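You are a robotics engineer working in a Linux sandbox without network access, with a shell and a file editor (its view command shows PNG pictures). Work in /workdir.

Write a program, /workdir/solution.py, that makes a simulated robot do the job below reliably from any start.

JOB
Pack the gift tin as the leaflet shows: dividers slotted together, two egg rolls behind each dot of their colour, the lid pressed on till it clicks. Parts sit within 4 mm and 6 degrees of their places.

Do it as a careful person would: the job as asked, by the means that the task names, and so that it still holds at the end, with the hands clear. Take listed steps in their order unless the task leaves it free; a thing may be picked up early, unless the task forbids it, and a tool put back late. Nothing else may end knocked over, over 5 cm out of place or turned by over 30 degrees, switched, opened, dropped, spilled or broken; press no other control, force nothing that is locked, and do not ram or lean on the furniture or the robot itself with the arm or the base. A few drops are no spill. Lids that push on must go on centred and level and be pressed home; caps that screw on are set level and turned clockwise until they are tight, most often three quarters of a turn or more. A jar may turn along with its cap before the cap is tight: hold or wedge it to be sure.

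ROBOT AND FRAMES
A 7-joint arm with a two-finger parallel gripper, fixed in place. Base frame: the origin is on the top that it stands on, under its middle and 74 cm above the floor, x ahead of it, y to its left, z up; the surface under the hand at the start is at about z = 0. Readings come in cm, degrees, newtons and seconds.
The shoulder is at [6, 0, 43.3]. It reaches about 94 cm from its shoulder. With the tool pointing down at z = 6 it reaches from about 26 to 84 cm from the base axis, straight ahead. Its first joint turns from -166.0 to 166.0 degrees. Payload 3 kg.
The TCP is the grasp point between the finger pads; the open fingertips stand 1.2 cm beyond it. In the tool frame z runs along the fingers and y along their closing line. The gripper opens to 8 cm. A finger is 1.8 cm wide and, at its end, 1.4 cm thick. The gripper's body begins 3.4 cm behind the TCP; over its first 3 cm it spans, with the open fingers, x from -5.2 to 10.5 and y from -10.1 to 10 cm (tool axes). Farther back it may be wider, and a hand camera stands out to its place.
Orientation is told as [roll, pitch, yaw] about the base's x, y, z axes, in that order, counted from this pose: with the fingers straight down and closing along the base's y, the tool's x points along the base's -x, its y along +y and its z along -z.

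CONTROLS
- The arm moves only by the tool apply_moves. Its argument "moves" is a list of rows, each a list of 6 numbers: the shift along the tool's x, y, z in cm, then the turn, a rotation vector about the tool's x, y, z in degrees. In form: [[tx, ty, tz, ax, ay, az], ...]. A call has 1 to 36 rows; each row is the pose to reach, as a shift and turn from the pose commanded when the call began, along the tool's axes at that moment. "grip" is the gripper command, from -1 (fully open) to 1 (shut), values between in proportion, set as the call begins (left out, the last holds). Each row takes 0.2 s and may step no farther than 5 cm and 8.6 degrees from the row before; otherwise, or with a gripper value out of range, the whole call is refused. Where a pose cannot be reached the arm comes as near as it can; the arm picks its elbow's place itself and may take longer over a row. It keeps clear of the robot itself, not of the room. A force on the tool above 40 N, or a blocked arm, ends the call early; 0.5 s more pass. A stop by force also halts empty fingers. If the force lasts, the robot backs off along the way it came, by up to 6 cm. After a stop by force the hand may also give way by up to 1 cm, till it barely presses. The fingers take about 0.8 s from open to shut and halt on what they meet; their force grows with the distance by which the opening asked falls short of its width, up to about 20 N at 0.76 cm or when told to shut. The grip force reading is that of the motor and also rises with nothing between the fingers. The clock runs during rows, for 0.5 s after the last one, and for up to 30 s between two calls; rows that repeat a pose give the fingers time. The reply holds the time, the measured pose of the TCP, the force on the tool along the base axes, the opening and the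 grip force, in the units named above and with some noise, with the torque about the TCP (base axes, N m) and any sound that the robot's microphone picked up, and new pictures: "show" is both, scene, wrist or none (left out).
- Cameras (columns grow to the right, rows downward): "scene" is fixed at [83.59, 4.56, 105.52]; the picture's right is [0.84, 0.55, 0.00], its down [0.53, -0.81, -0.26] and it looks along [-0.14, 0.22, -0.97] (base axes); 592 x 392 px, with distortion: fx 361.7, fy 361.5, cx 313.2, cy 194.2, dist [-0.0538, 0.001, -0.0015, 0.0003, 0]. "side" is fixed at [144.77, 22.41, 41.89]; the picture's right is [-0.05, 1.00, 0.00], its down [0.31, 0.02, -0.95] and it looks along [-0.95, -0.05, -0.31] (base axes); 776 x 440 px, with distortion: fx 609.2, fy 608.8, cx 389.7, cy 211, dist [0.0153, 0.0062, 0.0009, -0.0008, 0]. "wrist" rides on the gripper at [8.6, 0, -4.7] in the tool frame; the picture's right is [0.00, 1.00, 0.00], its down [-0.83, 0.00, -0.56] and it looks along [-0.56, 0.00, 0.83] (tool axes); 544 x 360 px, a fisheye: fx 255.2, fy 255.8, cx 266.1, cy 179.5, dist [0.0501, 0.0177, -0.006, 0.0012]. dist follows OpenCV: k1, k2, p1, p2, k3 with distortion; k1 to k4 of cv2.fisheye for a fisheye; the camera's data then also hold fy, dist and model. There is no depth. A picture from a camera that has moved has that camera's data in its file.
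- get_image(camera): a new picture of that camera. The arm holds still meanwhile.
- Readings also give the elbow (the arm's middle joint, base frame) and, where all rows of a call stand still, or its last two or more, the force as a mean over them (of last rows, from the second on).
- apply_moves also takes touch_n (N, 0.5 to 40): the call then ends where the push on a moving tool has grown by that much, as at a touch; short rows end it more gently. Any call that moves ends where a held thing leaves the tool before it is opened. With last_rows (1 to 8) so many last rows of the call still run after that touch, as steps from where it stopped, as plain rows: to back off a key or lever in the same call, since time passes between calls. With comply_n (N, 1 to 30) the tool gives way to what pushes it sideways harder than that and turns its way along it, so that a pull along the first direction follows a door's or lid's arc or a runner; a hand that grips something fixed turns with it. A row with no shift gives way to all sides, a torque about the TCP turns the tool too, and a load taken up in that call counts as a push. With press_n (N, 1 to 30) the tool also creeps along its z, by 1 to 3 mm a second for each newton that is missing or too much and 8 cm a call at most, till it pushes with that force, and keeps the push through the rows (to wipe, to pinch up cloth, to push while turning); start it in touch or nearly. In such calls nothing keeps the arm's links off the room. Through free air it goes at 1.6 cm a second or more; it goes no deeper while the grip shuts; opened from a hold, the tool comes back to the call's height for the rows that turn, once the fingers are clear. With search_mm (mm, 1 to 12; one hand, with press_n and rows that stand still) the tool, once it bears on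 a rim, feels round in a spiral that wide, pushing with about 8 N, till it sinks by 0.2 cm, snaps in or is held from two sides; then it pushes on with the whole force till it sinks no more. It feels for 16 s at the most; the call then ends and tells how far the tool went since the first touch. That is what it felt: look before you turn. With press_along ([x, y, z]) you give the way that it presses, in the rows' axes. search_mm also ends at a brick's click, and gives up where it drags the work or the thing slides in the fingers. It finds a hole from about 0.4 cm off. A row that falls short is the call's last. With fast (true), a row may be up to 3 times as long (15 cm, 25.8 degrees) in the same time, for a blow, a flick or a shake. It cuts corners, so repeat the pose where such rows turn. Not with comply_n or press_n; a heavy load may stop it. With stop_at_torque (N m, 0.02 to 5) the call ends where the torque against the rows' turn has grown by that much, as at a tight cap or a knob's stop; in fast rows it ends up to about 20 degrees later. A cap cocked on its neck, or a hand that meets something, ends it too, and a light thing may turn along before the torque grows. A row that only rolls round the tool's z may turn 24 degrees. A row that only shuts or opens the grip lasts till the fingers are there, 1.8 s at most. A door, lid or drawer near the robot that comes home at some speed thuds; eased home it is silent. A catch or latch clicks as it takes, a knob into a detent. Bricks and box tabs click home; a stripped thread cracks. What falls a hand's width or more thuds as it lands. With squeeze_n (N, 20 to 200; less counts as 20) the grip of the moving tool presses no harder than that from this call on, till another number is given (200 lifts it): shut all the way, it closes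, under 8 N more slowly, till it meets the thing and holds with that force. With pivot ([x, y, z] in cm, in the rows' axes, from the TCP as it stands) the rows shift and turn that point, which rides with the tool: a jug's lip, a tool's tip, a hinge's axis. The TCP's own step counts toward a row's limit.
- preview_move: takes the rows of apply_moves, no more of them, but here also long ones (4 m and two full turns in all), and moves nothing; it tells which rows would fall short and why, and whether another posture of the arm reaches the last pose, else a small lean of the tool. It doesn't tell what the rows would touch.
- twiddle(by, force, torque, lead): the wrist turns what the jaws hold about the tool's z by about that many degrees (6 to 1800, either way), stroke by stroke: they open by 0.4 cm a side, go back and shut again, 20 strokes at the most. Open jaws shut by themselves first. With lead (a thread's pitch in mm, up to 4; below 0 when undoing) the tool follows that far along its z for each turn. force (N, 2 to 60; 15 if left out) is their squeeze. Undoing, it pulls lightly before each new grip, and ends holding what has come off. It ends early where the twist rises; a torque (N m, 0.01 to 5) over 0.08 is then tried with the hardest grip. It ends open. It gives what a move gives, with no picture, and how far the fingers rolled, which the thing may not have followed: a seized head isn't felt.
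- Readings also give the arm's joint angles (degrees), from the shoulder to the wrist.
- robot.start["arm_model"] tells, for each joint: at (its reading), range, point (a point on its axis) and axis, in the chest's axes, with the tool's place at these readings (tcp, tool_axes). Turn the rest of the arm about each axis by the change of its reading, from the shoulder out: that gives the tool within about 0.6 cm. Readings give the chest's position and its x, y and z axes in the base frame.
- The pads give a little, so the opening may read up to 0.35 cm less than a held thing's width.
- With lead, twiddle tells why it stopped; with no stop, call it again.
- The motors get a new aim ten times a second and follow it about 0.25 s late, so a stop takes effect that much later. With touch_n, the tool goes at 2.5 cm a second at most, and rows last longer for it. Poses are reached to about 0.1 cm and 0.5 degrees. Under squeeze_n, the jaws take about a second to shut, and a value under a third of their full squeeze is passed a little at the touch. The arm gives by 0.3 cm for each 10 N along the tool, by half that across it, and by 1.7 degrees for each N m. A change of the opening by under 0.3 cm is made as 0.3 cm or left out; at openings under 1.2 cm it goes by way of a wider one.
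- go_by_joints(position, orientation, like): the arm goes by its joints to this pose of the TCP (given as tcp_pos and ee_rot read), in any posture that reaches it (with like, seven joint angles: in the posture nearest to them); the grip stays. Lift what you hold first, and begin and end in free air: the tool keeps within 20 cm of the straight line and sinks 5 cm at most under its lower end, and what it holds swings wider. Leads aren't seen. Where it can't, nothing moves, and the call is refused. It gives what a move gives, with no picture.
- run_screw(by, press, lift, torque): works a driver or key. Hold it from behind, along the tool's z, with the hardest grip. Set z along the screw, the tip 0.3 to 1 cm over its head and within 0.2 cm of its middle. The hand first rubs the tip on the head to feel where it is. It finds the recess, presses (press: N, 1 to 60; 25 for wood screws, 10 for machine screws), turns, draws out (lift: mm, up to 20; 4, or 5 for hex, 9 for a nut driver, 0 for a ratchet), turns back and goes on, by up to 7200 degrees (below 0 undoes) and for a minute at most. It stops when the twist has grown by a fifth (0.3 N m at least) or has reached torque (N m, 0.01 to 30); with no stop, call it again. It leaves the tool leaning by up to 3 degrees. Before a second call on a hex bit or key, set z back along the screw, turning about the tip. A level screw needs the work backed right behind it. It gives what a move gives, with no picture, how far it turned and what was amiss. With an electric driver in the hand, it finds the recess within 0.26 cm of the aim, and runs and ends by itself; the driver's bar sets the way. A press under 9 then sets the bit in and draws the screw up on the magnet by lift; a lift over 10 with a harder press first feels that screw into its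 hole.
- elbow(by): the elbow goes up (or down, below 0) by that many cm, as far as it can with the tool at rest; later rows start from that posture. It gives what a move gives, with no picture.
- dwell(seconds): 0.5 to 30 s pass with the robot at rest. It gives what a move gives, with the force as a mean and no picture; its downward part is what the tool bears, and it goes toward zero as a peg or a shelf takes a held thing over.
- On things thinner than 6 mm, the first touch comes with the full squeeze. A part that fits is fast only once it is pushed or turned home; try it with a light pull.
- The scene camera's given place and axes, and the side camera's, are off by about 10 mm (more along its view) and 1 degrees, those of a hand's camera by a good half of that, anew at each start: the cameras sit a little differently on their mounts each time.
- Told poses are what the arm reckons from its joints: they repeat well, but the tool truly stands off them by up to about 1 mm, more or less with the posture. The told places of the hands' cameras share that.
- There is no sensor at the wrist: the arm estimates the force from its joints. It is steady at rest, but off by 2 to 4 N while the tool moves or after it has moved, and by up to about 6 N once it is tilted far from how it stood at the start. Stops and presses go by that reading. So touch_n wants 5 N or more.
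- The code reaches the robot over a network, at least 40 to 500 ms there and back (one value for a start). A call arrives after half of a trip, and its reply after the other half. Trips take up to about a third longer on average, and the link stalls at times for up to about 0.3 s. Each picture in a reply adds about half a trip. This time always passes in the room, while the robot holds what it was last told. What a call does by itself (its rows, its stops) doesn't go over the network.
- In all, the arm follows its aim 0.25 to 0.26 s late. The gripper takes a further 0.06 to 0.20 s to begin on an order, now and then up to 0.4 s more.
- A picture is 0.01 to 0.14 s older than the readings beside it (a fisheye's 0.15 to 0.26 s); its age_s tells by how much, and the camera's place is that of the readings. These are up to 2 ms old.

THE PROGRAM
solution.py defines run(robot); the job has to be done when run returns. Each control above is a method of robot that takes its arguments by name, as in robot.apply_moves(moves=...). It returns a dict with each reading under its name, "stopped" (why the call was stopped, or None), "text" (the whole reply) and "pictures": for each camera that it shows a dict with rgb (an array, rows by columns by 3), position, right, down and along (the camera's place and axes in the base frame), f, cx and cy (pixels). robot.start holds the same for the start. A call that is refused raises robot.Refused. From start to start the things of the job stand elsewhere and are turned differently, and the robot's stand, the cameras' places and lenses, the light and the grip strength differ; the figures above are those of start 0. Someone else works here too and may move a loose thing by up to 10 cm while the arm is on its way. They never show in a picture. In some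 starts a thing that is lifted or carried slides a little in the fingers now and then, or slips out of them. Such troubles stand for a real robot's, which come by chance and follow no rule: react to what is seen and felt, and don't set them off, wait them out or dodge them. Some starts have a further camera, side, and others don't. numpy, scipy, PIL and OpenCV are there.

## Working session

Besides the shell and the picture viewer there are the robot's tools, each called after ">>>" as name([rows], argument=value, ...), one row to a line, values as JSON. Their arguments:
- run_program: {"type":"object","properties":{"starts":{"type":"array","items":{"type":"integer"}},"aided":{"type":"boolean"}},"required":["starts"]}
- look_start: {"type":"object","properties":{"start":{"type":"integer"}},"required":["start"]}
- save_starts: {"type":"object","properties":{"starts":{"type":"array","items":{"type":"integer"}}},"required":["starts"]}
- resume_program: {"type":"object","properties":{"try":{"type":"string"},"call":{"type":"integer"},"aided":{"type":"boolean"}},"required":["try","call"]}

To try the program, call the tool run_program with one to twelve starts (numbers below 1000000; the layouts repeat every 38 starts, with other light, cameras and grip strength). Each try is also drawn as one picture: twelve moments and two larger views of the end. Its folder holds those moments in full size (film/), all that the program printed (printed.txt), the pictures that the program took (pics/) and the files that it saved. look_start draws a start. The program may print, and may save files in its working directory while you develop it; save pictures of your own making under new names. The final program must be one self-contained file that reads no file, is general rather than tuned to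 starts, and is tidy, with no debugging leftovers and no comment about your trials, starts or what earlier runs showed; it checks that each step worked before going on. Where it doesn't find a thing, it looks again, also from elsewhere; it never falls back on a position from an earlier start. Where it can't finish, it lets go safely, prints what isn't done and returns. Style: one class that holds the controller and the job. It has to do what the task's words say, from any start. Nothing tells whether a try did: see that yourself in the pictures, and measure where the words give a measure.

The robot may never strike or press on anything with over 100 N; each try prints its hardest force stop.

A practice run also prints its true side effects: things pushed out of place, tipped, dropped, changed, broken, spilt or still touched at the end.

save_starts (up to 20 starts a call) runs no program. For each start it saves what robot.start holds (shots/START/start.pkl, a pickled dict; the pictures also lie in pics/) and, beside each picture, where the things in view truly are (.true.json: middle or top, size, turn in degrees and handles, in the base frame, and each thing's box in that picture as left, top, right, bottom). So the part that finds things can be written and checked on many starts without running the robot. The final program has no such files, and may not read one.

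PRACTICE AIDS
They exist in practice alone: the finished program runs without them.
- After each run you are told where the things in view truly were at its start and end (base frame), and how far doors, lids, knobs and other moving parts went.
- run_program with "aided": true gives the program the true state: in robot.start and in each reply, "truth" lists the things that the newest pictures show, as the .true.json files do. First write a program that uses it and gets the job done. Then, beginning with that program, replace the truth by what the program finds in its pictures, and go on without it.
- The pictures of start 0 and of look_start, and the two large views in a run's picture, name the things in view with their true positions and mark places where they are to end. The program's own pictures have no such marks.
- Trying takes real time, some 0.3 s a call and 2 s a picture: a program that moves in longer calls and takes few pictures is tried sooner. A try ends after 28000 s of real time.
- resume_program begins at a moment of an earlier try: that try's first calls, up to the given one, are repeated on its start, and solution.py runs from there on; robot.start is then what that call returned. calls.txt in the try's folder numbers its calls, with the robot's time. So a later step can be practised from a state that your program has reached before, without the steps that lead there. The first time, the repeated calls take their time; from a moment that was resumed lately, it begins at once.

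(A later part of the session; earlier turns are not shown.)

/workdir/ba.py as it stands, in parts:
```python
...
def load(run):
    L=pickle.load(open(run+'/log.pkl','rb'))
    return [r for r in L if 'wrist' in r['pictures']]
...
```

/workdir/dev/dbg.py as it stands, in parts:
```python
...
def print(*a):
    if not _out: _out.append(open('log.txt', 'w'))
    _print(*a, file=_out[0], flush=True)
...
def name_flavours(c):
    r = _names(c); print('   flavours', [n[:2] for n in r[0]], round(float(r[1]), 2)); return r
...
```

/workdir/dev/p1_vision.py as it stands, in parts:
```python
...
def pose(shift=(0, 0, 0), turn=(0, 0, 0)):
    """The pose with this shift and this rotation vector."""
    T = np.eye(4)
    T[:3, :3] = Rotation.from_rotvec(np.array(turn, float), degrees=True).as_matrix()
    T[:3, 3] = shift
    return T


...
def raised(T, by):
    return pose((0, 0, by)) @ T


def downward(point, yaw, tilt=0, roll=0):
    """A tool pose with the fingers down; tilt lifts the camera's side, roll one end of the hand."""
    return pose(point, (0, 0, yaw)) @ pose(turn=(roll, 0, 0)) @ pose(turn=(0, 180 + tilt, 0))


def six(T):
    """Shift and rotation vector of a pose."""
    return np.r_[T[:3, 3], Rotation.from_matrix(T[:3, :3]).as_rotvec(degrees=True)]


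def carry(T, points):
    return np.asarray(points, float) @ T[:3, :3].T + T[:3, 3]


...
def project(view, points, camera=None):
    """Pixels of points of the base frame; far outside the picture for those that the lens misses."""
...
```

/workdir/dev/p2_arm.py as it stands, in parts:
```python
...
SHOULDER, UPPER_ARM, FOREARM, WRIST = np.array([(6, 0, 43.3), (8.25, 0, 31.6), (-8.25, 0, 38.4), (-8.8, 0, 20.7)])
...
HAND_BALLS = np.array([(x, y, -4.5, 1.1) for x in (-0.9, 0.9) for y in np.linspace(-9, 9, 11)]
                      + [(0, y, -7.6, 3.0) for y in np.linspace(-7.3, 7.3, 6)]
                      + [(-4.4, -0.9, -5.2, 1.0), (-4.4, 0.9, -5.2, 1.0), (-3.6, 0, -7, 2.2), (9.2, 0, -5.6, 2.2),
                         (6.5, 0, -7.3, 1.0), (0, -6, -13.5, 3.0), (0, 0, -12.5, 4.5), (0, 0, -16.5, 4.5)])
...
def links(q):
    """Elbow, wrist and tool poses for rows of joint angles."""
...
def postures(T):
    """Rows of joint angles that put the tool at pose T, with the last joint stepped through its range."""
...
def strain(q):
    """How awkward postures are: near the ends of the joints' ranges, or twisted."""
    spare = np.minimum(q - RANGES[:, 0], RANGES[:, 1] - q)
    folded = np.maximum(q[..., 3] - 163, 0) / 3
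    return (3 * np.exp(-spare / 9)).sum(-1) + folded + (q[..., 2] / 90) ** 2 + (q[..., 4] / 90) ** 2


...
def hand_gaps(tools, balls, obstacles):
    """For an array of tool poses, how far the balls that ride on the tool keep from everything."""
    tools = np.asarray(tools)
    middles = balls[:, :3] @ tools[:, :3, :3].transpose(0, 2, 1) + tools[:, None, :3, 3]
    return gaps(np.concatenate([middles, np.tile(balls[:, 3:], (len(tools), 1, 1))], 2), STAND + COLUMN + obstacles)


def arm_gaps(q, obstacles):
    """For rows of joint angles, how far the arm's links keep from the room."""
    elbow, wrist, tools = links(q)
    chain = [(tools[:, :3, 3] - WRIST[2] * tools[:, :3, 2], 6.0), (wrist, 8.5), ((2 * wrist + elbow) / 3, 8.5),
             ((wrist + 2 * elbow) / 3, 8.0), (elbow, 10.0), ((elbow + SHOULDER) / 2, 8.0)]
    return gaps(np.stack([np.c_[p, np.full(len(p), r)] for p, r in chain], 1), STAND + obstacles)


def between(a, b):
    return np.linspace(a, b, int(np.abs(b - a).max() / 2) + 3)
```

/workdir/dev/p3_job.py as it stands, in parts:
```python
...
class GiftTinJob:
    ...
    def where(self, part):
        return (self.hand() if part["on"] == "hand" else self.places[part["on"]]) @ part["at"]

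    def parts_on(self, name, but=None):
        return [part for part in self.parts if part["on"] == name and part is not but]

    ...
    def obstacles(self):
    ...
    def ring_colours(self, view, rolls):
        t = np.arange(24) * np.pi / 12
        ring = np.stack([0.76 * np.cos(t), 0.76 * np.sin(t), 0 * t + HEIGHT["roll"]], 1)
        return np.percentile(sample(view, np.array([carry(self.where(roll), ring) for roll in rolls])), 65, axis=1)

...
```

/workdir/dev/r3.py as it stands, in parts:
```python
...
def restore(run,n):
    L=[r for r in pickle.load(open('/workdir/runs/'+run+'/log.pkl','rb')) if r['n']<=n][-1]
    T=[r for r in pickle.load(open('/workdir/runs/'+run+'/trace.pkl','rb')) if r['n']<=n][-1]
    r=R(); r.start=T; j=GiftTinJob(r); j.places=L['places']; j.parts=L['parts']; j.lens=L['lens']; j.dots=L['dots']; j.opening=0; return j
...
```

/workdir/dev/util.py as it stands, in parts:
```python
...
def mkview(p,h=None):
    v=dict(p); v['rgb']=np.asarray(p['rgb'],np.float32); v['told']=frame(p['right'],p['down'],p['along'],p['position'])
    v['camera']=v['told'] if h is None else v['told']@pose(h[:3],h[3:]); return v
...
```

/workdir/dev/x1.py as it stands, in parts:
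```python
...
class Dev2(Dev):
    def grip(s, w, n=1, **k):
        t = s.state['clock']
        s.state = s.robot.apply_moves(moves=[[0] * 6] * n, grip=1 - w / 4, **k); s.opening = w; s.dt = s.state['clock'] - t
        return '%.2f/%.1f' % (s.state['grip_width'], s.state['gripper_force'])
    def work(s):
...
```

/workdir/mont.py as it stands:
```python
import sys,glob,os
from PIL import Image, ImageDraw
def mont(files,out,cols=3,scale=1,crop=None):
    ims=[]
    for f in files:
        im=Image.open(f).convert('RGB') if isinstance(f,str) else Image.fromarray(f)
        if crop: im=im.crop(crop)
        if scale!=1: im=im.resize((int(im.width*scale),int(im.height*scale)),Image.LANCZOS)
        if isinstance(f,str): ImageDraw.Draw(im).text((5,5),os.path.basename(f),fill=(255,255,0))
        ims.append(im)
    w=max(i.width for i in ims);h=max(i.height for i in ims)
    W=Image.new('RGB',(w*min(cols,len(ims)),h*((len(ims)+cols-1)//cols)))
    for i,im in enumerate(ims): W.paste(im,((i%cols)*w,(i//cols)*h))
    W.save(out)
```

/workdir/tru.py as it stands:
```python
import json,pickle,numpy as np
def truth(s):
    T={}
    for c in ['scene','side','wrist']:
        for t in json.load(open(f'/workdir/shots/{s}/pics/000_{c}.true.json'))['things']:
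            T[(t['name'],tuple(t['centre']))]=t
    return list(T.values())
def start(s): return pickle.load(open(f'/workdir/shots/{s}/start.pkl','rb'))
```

```bash
cd /workdir/dev && cat > r4.py <<'EOF'
from r3 import *
import glob
Q=np.array([r['joint angles'] for f in glob.glob('/workdir/runs/0[01][89]*/trace.pkl') for r in pickle.load(open(f,'rb'))])
def f(Q):
    e,w,T=links(Q); fl=T[:,:3,3]-20.7*T[:,:3,2]
    return np.c_[norm((w-SHOULDER)[:,:2],axis=1),w[:,2],norm((fl-SHOULDER)[:,:2],axis=1),fl[:,2]]
F=f(Q)
for lo,hi in ((15,25),(25,30),(30,35),(35,40),(40,50)):
    m=(F[:,1]>lo)&(F[:,1]<hi); n=(F[:,3]>lo)&(F[:,3]<hi); print(lo,hi,'wrist r',np.sort(F[m,0])[:3],'flange r',np.sort(F[n,2])[:3])
for r in pickle.load(open('/workdir/runs/019_start30/trace.pkl','rb')):
    if r['n']>119: print(r['n'],r['name'][:5],np.round(r['joint angles']),np.round(r['tcp_pos']),np.round(r['ee_rot']),f(r['joint angles'])[0].round())
j=restore('019_start30',119); P=j.parts_on('rack')[0]; src=j.where(P); print(six(src))
for yaw in (0,180):
  for tilt in (-20,-10,0,12,22,30,36,42,48,55,65):
   for x in (-1.5,0,1.5):
    G=downward((x,0,7.1),yaw,tilt); low=src@G; gap=hand_gaps([raised(low,z) for z in (0,3,6,9.8)],HAND_BALLS,j.obstacles()).min()
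    a=postures(low); b=postures(raised(low,9.8))
    if gap>0.1 and len(a) and len(b):
        A=f(a); B=f(b); k=np.argmax(B[:,0]-strain(b)); i=np.abs(a-b[k]).max(1).argmin(); print(yaw,tilt,x,'gap %.1f'%gap,a[i].round(),A[i].round(),b[k].round(),B[k].round(),'%.1f'%strain(b[k]))
EOF
timeout 100 python r4.py; grep -c . ../runs/019_start8/log.txt; ls ../runs/019_start8/pics | tail -3
```

```text
15 25 wrist r [38.41 38.41 38.48] flange r [28.87 28.88 28.88]
25 30 wrist r [22.11 22.12 22.12] flange r [20.32 20.34 20.34]
30 35 wrist r [22.03 22.15 22.26] flange r [20.29 20.39 20.4 ]
35 40 wrist r [22.   22.7  23.03] flange r [17.82 18.1  18.25]
40 50 wrist r [22.2  22.24 22.26] flange r [17.27 17.48 18.73]
120 apply [  25.   15.   -1.  139.    1.   26. -112.] [51. 20. 20.] [  0.   0. 135.] [41. 41. 49. 41.]
121 go_by [  28.   18.   38.  161.  144.  -32. -164.] [17.  9. 19.] [-0. 22. 85.] [27. 35. 21. 38.]
123 go_by [  29.    8.   31.  165.  155.  -21. -180.] [17.  9. 19.] [-0. 12. 85.] [26. 37. 18. 39.]
125 go_by [  34.   16.   30.  160.  150.  -31. -171.] [17. 10. 19.] [ 0. 22. 85.] [28. 35. 21. 38.]
127 go_by [  26.    7.   33.  165.  156.  -22. -182.] [18. 10. 19.] [ 0. 12. 85.] [26. 37. 18. 39.]
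129 go_by [ 22. -42.  23. 168.  85.  38. -34.] [32. 28. 40.] [ 45. -18.   5.] [22. 55. 27. 54.]
130 go_by [ 16. -90.  14. 171.  14.  99. 114.] [17.  9. 45.] [ -0.   0. -95.] [ 7. 65. 15. 65.]
131 go_by [ 68. -49. -26. 171.  82.  42.  56.] [23. 32. 45.] [  2.  75. -72.] [20. 55. 26. 50.]
133 go_by [ 90. -27. -41. 172. 116.  17.  29.] [23. 27. 26.] [ -7.  47. -98.] [22. 46. 21. 40.]
136 go_by [ 137.  -21.  -85.  156.  139.  -33. -176.] [25. 16. 24.] [ 0.  0. 85.] [31. 44. 25. 44.]
138 go_by [ 129.  -17.  -74.  165.  138.  -24. -171.] [21. 13. 21.] [ 0. -1. 85.] [26. 42. 20. 42.]
[17.47  9.48  1.26  0.    0.   84.92]
0 0 0 gap 0.7 [ -27.   31.   31.  170. -138.   23.   55.] [19. 29. 15. 29.] [ -46.   -5.   73.  171. -155.  -12.   97.] [22. 39. 15. 39.] 10.1
0 0 1.5 gap 1.8 [ -62.  -33.  144.  170.  133.   26. -134.] [19. 29. 16. 29.] [ -37.    5.   92.  169.  155.  -12. -185.] [24. 39. 16. 39.] 9.4
0 12 -1.5 gap 0.8 [  69.   32.   -9.  159.  160.   -0. -185.] [25. 27. 17. 29.] [  35.    7.   23.  167.  155.  -19. -182.] [24. 37. 17. 38.] 7.5
0 12 0 gap 1.5 [  68.   32.   -8.  157.  161.   -3. -185.] [26. 27. 18. 29.] [  32.    9.   28.  165.  154.  -21. -179.] [26. 37. 18. 38.] 6.5
0 12 1.5 gap 1.5 [  68.   32.   -6.  155.  160.   -4. -182.] [27. 27. 19. 29.] [  30.   10.   32.  163.  153.  -22. -176.] [27. 37. 19. 38.] 5.7
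0 22 -1.5 gap 1.1 [  67.   36.    2.  156.  139.  -11. -155.] [25. 25. 20. 28.] [  48.   15.   14.  162.  153.  -27. -176.] [27. 34. 20. 37.] 6.2
0 22 0 gap 1.1 [  64.   37.    5.  154.  139.  -14. -155.] [27. 25. 21. 28.] [  43.   16.   20.  160.  152.  -29. -173.] [28. 34. 21. 37.] 6.2
0 22 1.5 gap 1.1 [  61.   37.    8.  152.  139.  -17. -155.] [28. 25. 22. 28.] [  44.   18.   21.  157.  152.  -30. -173.] [29. 34. 22. 37.] 6.5
0 36 0 gap 0.4 [-50.  80.  59. 165. -99. 104.  31.] [22. 30. 25. 25.] [-62.  95.  78. 171. -85. 125.  31.] [22. 39. 25. 35.] 8.6
0 36 1.5 gap 0.4 [ -52.   90.   59.  163. -102.  114.   31.] [24. 30. 26. 25.] [-55.  80.  82. 169. -78. 110.  31.] [24. 39. 26. 35.] 5.9
180 -20 -1.5 gap 1.2 [ 69.  35.   0. 158. 139.  -9.  25.] [25. 25. 19. 28.] [ 45.  13.  17. 163. 153. -26.   4.] [26. 35. 19. 38.] 5.9
180 -20 0 gap 1.2 [ 66.  35.   2. 155. 142. -11.  22.] [26. 25. 20. 28.] [ 45.  15.  17. 160. 154. -27.   4.] [28. 35. 20. 38.] 6.1
180 -20 1.5 gap 1.2 [ 62.  36.   7. 154. 137. -14.  28.] [27. 25. 22. 28.] [ 41.  16.  23. 158. 152. -29.   7.] [29. 35. 22. 38.] 6.1
180 -10 -1.5 gap 0.5 [ 67.  31. -10. 160. 162.   2.  -8.] [24. 27. 16. 29.] [ 32.   6.  25. 168. 156. -18.  -5.] [24. 37. 16. 39.] 7.9
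180 -10 0 gap 1.5 [ 68.  31.  -8. 158. 161.  -0.  -5.] [25. 27. 18. 29.] [ 30.   7.  29. 166. 155. -19.  -2.] [25. 37. 18. 39.] 6.9
180 -10 1.5 gap 1.5 [ 67.  31.  -6. 156. 162.  -2.  -5.] [27. 27. 19. 29.] [ 29.   9.  32. 164. 154. -20.   1.] [26. 37. 19. 39.] 6.0
180 0 0 gap 0.7 [ -27.   31.   31.  170. -138.   23. -125.] [19. 29. 15. 29.] [ -46.   -5.   73.  171. -155.  -12.  -83.] [22. 39. 15. 39.] 9.8
180 0 1.5 gap 1.8 [ -34.   34.   37.  171. -132.   27. -131.] [18. 29. 16. 29.] [ -55.   -5.   86.  169. -153.  -12.  -80.] [24. 39. 16. 39.] 8.9
57
183_wrist.png
185_wrist.json
185_wrist.png
```

```bash
cd /workdir/dev && cat > r5.py <<'EOF'
from r3 import *
ims=[]
for run,ns in (('019_start8',(152,156)),('019_start25',None),('019_start19',None)):
    L=pickle.load(open('/workdir/runs/'+run+'/log.pkl','rb'))
    if ns is None: ns=[[r['n'] for r in L if not any(p['flavour'] for p in r['parts'])][-1]]
    for n in ns:
        r=[x for x in L if x['n']==n][0]; nx=L[min(L.index(r) if 0 else [x['n'] for x in L].index(n)+1,len(L)-1)]
        j=restore(run,n); j.places=nx['places']; v=mkview(r['pic'],six(r['lens'])); c=j.ring_colours(v,j.parts_on('block')); print(run,n,name_flavours(c)); print(c.round().astype(int).tolist())
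        uv=project(v,np.array([carry(j.where(p),(0,0,8.5)) for p in j.parts_on('block')])); a=np.maximum(uv.min(0)-30,0).astype(int); b=(uv.max(0)+40).astype(int)
        ims.append(cv2.resize(r['pic']['rgb'][a[1]:b[1],a[0]:b[0]],None,fx=2,fy=2,interpolation=cv2.INTER_CUBIC))
H=max(i.shape[0] for i in ims)
cv2.imwrite('/workdir/v/fl.png',np.hstack([np.pad(i,((0,H-i.shape[0]),(0,4),(0,0))) for i in ims[::1][:1]+ims[2:]])[...,::-1])
EOF
timeout 100 python r5.py
```

```text
019_start8 152 (['green tea', 'plain', 'strawberry', 'black sesame', 'black sesame', 'cocoa', 'cocoa', 'plain', 'green tea', 'strawberry'], np.float32(0.40930218))
[[90, 102, 42], [150, 113, 59], [181, 121, 112], [105, 99, 87], [141, 142, 133], [60, 40, 28], [93, 88, 77], [174, 137, 80], [106, 114, 59], [143, 92, 84]]
019_start8 156 (['green tea', 'plain', 'strawberry', 'black sesame', 'black sesame', 'cocoa', 'cocoa', 'plain', 'green tea', 'strawberry'], np.float32(0.39361784))
[[85, 96, 37], [144, 108, 57], [162, 105, 98], [95, 88, 75], [131, 132, 123], [55, 37, 26], [84, 79, 69], [159, 124, 68], [105, 117, 56], [168, 112, 104]]
019_start25 144 (['strawberry', 'green tea', 'plain', 'black sesame', 'cocoa', 'cocoa', 'black sesame', 'strawberry', 'plain', 'green tea'], np.float32(0.29382047))
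[[155, 129, 126], [101, 114, 63], [160, 132, 80], [86, 83, 77], [62, 44, 34], [76, 61, 52], [101, 98, 89], [170, 119, 116], [159, 123, 69], [96, 112, 48]]
019_start19 150 (['strawberry', 'green tea', 'plain', 'black sesame', 'cocoa', 'cocoa', 'black sesame', 'strawberry', 'plain', 'green tea'], np.float32(0.20688394))
[[187, 125, 119], [103, 116, 54], [147, 114, 63], [75, 71, 61], [45, 31, 21], [75, 55, 44], [97, 91, 79], [162, 106, 101], [155, 122, 65], [78, 90, 39]]
```

View /workdir/v/fl.png

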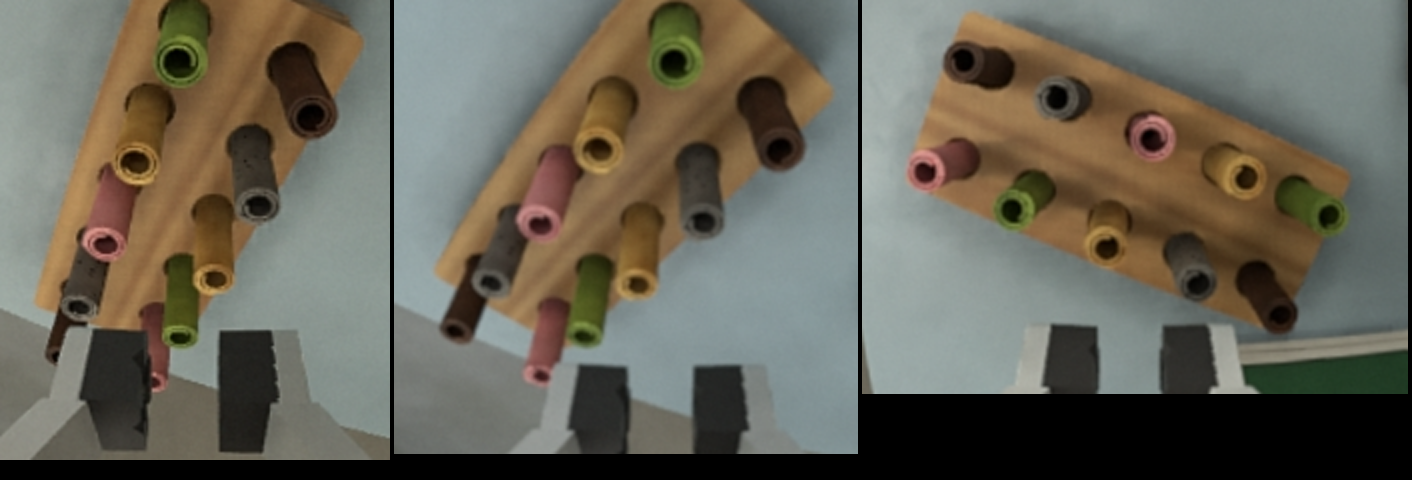

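```bash
cd /workdir/dev && cat > slide.py <<'EOF'
from util import *
import glob
def hand(r):
    T=pose(r['tcp_pos']); T[:3,:3]=Rotation.from_euler('xyz',r['ee_rot'],degrees=True).as_matrix(); return T@pose(turn=(0,180,0))
def report(run):
    T=pickle.load(open(run+'/trace.pkl','rb')); prev=None; out=[]
    for r in T:
        if 'truth' not in r: continue
        H=hand(r); w=r['grip_width']
        key='divider' if w<0.5 else 'roll' if 1.6<w<2.0 else 'lid' if 5.3<w<6.2 else None
        if r['args'].get('grip') is not None or key is None: prev=None
        if key is None: continue
        c=[t for t in r['truth'] if key in t['name']]
        if prev is None:
            if r['args'].get('grip') is None or not c: continue
            t=min(c,key=lambda t:norm(np.array(t['centre'])-H[:3,3]))
            if norm(np.array(t['centre'])-H[:3,3])<5.5 and r['gripper_force']>0.3: prev=(t['name'],carry(inv(H),t['centre']))
            continue
        c=[carry(inv(H),t['centre']) for t in c if t['name']==prev[0]]
        if not c: continue
        p=min(c,key=lambda p:norm(p-prev[1]))
        if norm(p-prev[1])>0.25: out.append('#%d %s %s z%.0f d%s w%.2f/%.1f %s'%(r['n'],prev[0][:9],r['name'][:5],H[2,3],(p-prev[1]).round(1),w,r['gripper_force'],(r['stopped'] or '')[:30])); prev=(prev[0],p) if norm(p-prev[1])<3 else None
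    print(run.split('/')[-1],len(T),' | '.join(out))
for pat in sys.argv[1:]:
    for run in sorted(glob.glob('/workdir/runs/'+pat)):
        try: report(run)
        except FileNotFoundError: print(run,'no trace')
EOF
timeout 200 python slide.py '008*' '019*' | cut -c1-900; python - <<'EOF'
import pickle,numpy as np
for r in pickle.load(open('/workdir/runs/019_start27/trace.pkl','rb')):
    if 393<=r['n']<=399: print(r['n'],r['name'],r['clock'],r['tcp_pos'],r['ee_rot'],r['stopped'],r.get('heard'),[(t['centre'],t['tilt']) for t in r['truth'] if 'black' in t['name']])
EOF
```

```text
008_start1 119 
008_start11 346 #28 long divi apply z15 d[-0.1  0.   7. ] w0.00/8.5 stopped in row 3: the held thi
008_start24 88 #27 long divi apply z12 d[-0.7  0.1  1.8] w0.11/14.6 
008_start25 176 
008_start27 26 
008_start30 86 #69 short div apply z12 d[-0.3  0.   0.3] w0.18/18.2 
008_start36 365 
008_start9 116 
019_start11 384 
019_start19 400 
019_start25 388 #131 short div go_by z20 d[-0.2  0.   0.1] w0.14/30.9 
019_start27 390 
019_start30 117 
019_start8 137 
393 apply_moves 576.5 [20.56, -29.55, 12.38] [0.1, 21.9, -56.8] None None [([20.6, -29.6, 8.6], 0), ([13.4, -37.5, 5.1], 0)]
394 apply_moves 578.3 [20.53, -29.56, 19.08] [0.1, 21.9, -56.8] None None [([20.6, -29.6, 15.2], 0), ([13.4, -37.5, 5.1], 0)]
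395 go_by_joints 580.6 [23.42, -6.77, 17.14] [17.0, 53.9, -24.4] None None [([15.7, -14.0, 1.0], 90), ([13.9, -37.1, 5.1], 0)]
396 go_by_joints 582.9 [28.1, -11.67, 34.51] [0.4, 21.9, -30.1] None None [([15.6, -14.0, 1.0], 90), ([13.9, -37.1, 5.1], 0)]
397 go_by_joints 584.4 [28.15, -11.72, 20.59] [0.0, 22.1, -30.2] None None [([15.6, -14.0, 1.0], 90), ([13.9, -37.1, 5.1], 0)]
399 apply_moves 585.2 [28.16, -11.7, 20.6] [0.1, 22.0, -30.2] None None [([15.6, -14.0, 1.0], 90), ([13.9, -37.1, 5.1], 0)]
```

```bash
cd /workdir/dev && cat > r6.py <<'EOF'
from r3 import *
T=[r for r in pickle.load(open('/workdir/runs/019_start27/trace.pkl','rb')) if 393<=r['n']<=415]
j=restore('019_start27',386); j.parts=[p for p in j.parts if not(p['on']=='block' and norm(j.where(p)[:2,3]-(20.6,-29.6))<1)]
for a,b in zip(T,T[1:]):
    blk=[t['centre'][:2] for t in b['truth'] if 'cocoa' in t['name']]
    if b['name']=='go_by_joints':
        p=between(np.array(a['joint angles']),np.array(b['joint angles'])); tools=links(p)[2]
        print(b['n'],'%.1fs'%(b['clock']-a['clock']),np.round(a['joint angles']),np.round(b['joint angles']),'hand gap %.1f arm %.1f minz %.1f'%(hand_gaps(tools,HAND_BALLS,j.obstacles()).min(),arm_gaps(p,j.obstacles()).min(),tools[:,2,3].min()),blk,b['text'][:0])
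    else: print(b['n'],blk)
print(T[2]['text'][:600])
for run,n in (('008_start24',27),('008_start11',28),('008_start30',69)):
    for r in pickle.load(open('/workdir/runs/'+run+'/trace.pkl','rb')):
        if n-2<=r['n']<=n+3:
            t=min([t for t in r['truth'] if 'divider' in t['name']],key=lambda t:norm(np.array(t['centre'])-r['tcp_pos']))
            print(run,r['n'],r['name'][:5],r['tcp_pos'],r['force'],r['grip_width'],r['gripper_force'],t['centre'],t['tilt'],r.get('heard'))
EOF
timeout 100 python r6.py
```

```text
394 [[12.4, -42.0], [21.5, -25.1]]
395 2.3s [-73.   4.   9. 154.  -4.  44.  -3.] [-108.   36.   63.  156.  -22.   69.   21.] hand gap 4.8 arm 13.9 minz 14.2 [[12.8, -41.5], [22.4, -25.0]] 
396 2.3s [-108.   36.   63.  156.  -22.   69.   21.] [-144.   69.  117.  158.  -41.   95.   46.] hand gap 5.6 arm 15.2 minz 17.1 [[12.8, -41.5], [22.4, -25.0]] 
397 1.5s [-144.   69.  117.  158.  -41.   95.   46.] [-136.   59.   90.  162.  -61.   74.   47.] hand gap 10.6 arm 19.3 minz 20.6 [[12.8, -41.5], [22.4, -25.0]] 
399 [[12.8, -41.5], [22.4, -25.0]]
400 [[12.8, -41.5], [22.4, -25.0]]
401 [[12.8, -41.5], [22.4, -25.0]]
402 [[12.8, -41.5], [22.4, -25.0]]
403 [[12.8, -41.5], [22.4, -25.0]]
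404 [[12.8, -41.5], [22.4, -25.0]]
405 [[12.8, -41.5], [22.4, -25.0]]
406 [[12.8, -41.5], [22.4, -25.0]]
407 [[12.8, -41.5], [22.4, -25.0]]
408 [[12.8, -41.5], [22.4, -25.0]]
409 [[12.8, -41.5], [22.4, -25.0]]
410 [[12.8, -41.5], [22.4, -25.0]]
411 2.2s [-134.   72.   84.  161.  -71.   84.   52.] [-114.   42.   49.  151.  -39.   59.   18.] hand gap 3.7 arm 13.3 minz 10.0 [[12.8, -41.5], [22.4, -25.0]] 
412 2.0s [-114.   42.   49.  151.  -39.   59.   18.] [-88.   8.   8. 141.  -2.  31. -21.] hand gap 2.3 arm 12.0 minz 9.6 [[12.0, -45.4], [19.6, -27.7]] 
413 1.3s [-88.   8.   8. 141.  -2.  31. -21.] [-86.   4.   7. 159.  -2.  17. -21.] hand gap 12.8 arm 12.5 minz 19.1 [[12.0, -45.4], [19.6, -27.7]] 
415 [[12.0, -45.4], [19.6, -27.7]]
clock: 580.6
tcp_pos: [23.42, -6.77, 17.14]
ee_rot: [17.0, 53.9, -24.4]
force: [0.3, 2.8, -2.3]
torque: [0.09, 0.1, 0.22]
grip_width: 1.9
gripper_force: 0.0
joint angles: [-107.5, 35.5, 63.0, 156.2, -21.8, 68.8, 20.8]
elbow: [6.6, -22.59, 66.9]
chest position: [-0.01, 0.01, 43.3]
chest axes: [[1.0, 0.0, 0.0], [0.0, 1.0, 0.0], [0.0, 0.0, 1.0]]
008_start24 25 apply [24.26, 19.94, 8.3] [-0.6, -1.0, 1.0] 1.79 0.0 [24.2, 19.9, 5.1] 0 None
008_start24 26 apply [24.26, 19.93, 8.3] [-0.5, -0.9, 1.2] 0.18 16.2 [24.2, 19.9, 5.1] 0 None
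008_start24 27 apply [24.26, 19.93, 11.8] [-0.9, -1.2, 0.8] 0.11 14.6 [24.3, 20.0, 6.7] 0 None
008_start24 28 apply [24.21, 19.92, 18.13] [-1.2, -1.1, -0.6] 0.11 14.6 [24.3, 19.9, 13.0] 0 None
008_start24 29 go_by [48.17, 21.67, 19.54] [-0.5, -1.5, -0.3] 0.11 14.3 [48.2, 21.7, 14.4] 0 None
008_start11 26 apply [29.89, 59.8, 8.35] [1.0, 0.3, -0.3] 0.14 20.4 [29.9, 59.8, 5.1] 0 None
008_start11 27 apply [29.87, 59.78, 11.83] [-0.3, 2.0, -3.3] 0.14 20.5 [29.9, 59.8, 8.5] 0 None
008_start11 28 apply [29.86, 59.84, 15.35] [-1.9, 1.7, -2.4] 0.0 8.5 [29.9, 59.9, 5.1] 0 None
008_start11 29 apply [29.85, 59.81, 15.33] [-2.2, 1.9, -2.3] 1.8 0.1 [29.9, 59.9, 5.1] 0 None
008_start11 30 go_by [29.77, 59.85, 18.07] [0.9, 0.8, -2.1] 1.8 0.1 [29.9, 59.9, 5.1] 0 None
008_start30 67 apply [25.8, 8.62, 8.42] [-2.9, 0.3, 2.0] 1.76 0.1 [25.8, 8.6, 5.1] 0 None
008_start30 68 apply [25.79, 8.61, 8.41] [-3.3, 0.3, 2.1] 0.18 18.1 [25.8, 8.6, 5.1] 0 None
008_start30 69 apply [25.81, 8.56, 11.95] [-1.7, -0.2, 0.4] 0.18 18.2 [25.8, 8.5, 8.2] 1 None
008_start30 70 apply [25.79, 8.53, 18.27] [-2.2, 1.3, 0.5] 0.18 18.1 [25.8, 8.5, 14.4] 1 None
008_start30 71 go_by [46.81, 21.72, 19.48] [-3.3, 0.8, 2.6] 0.18 18.2 [46.8, 21.7, 15.7] 2 None
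```

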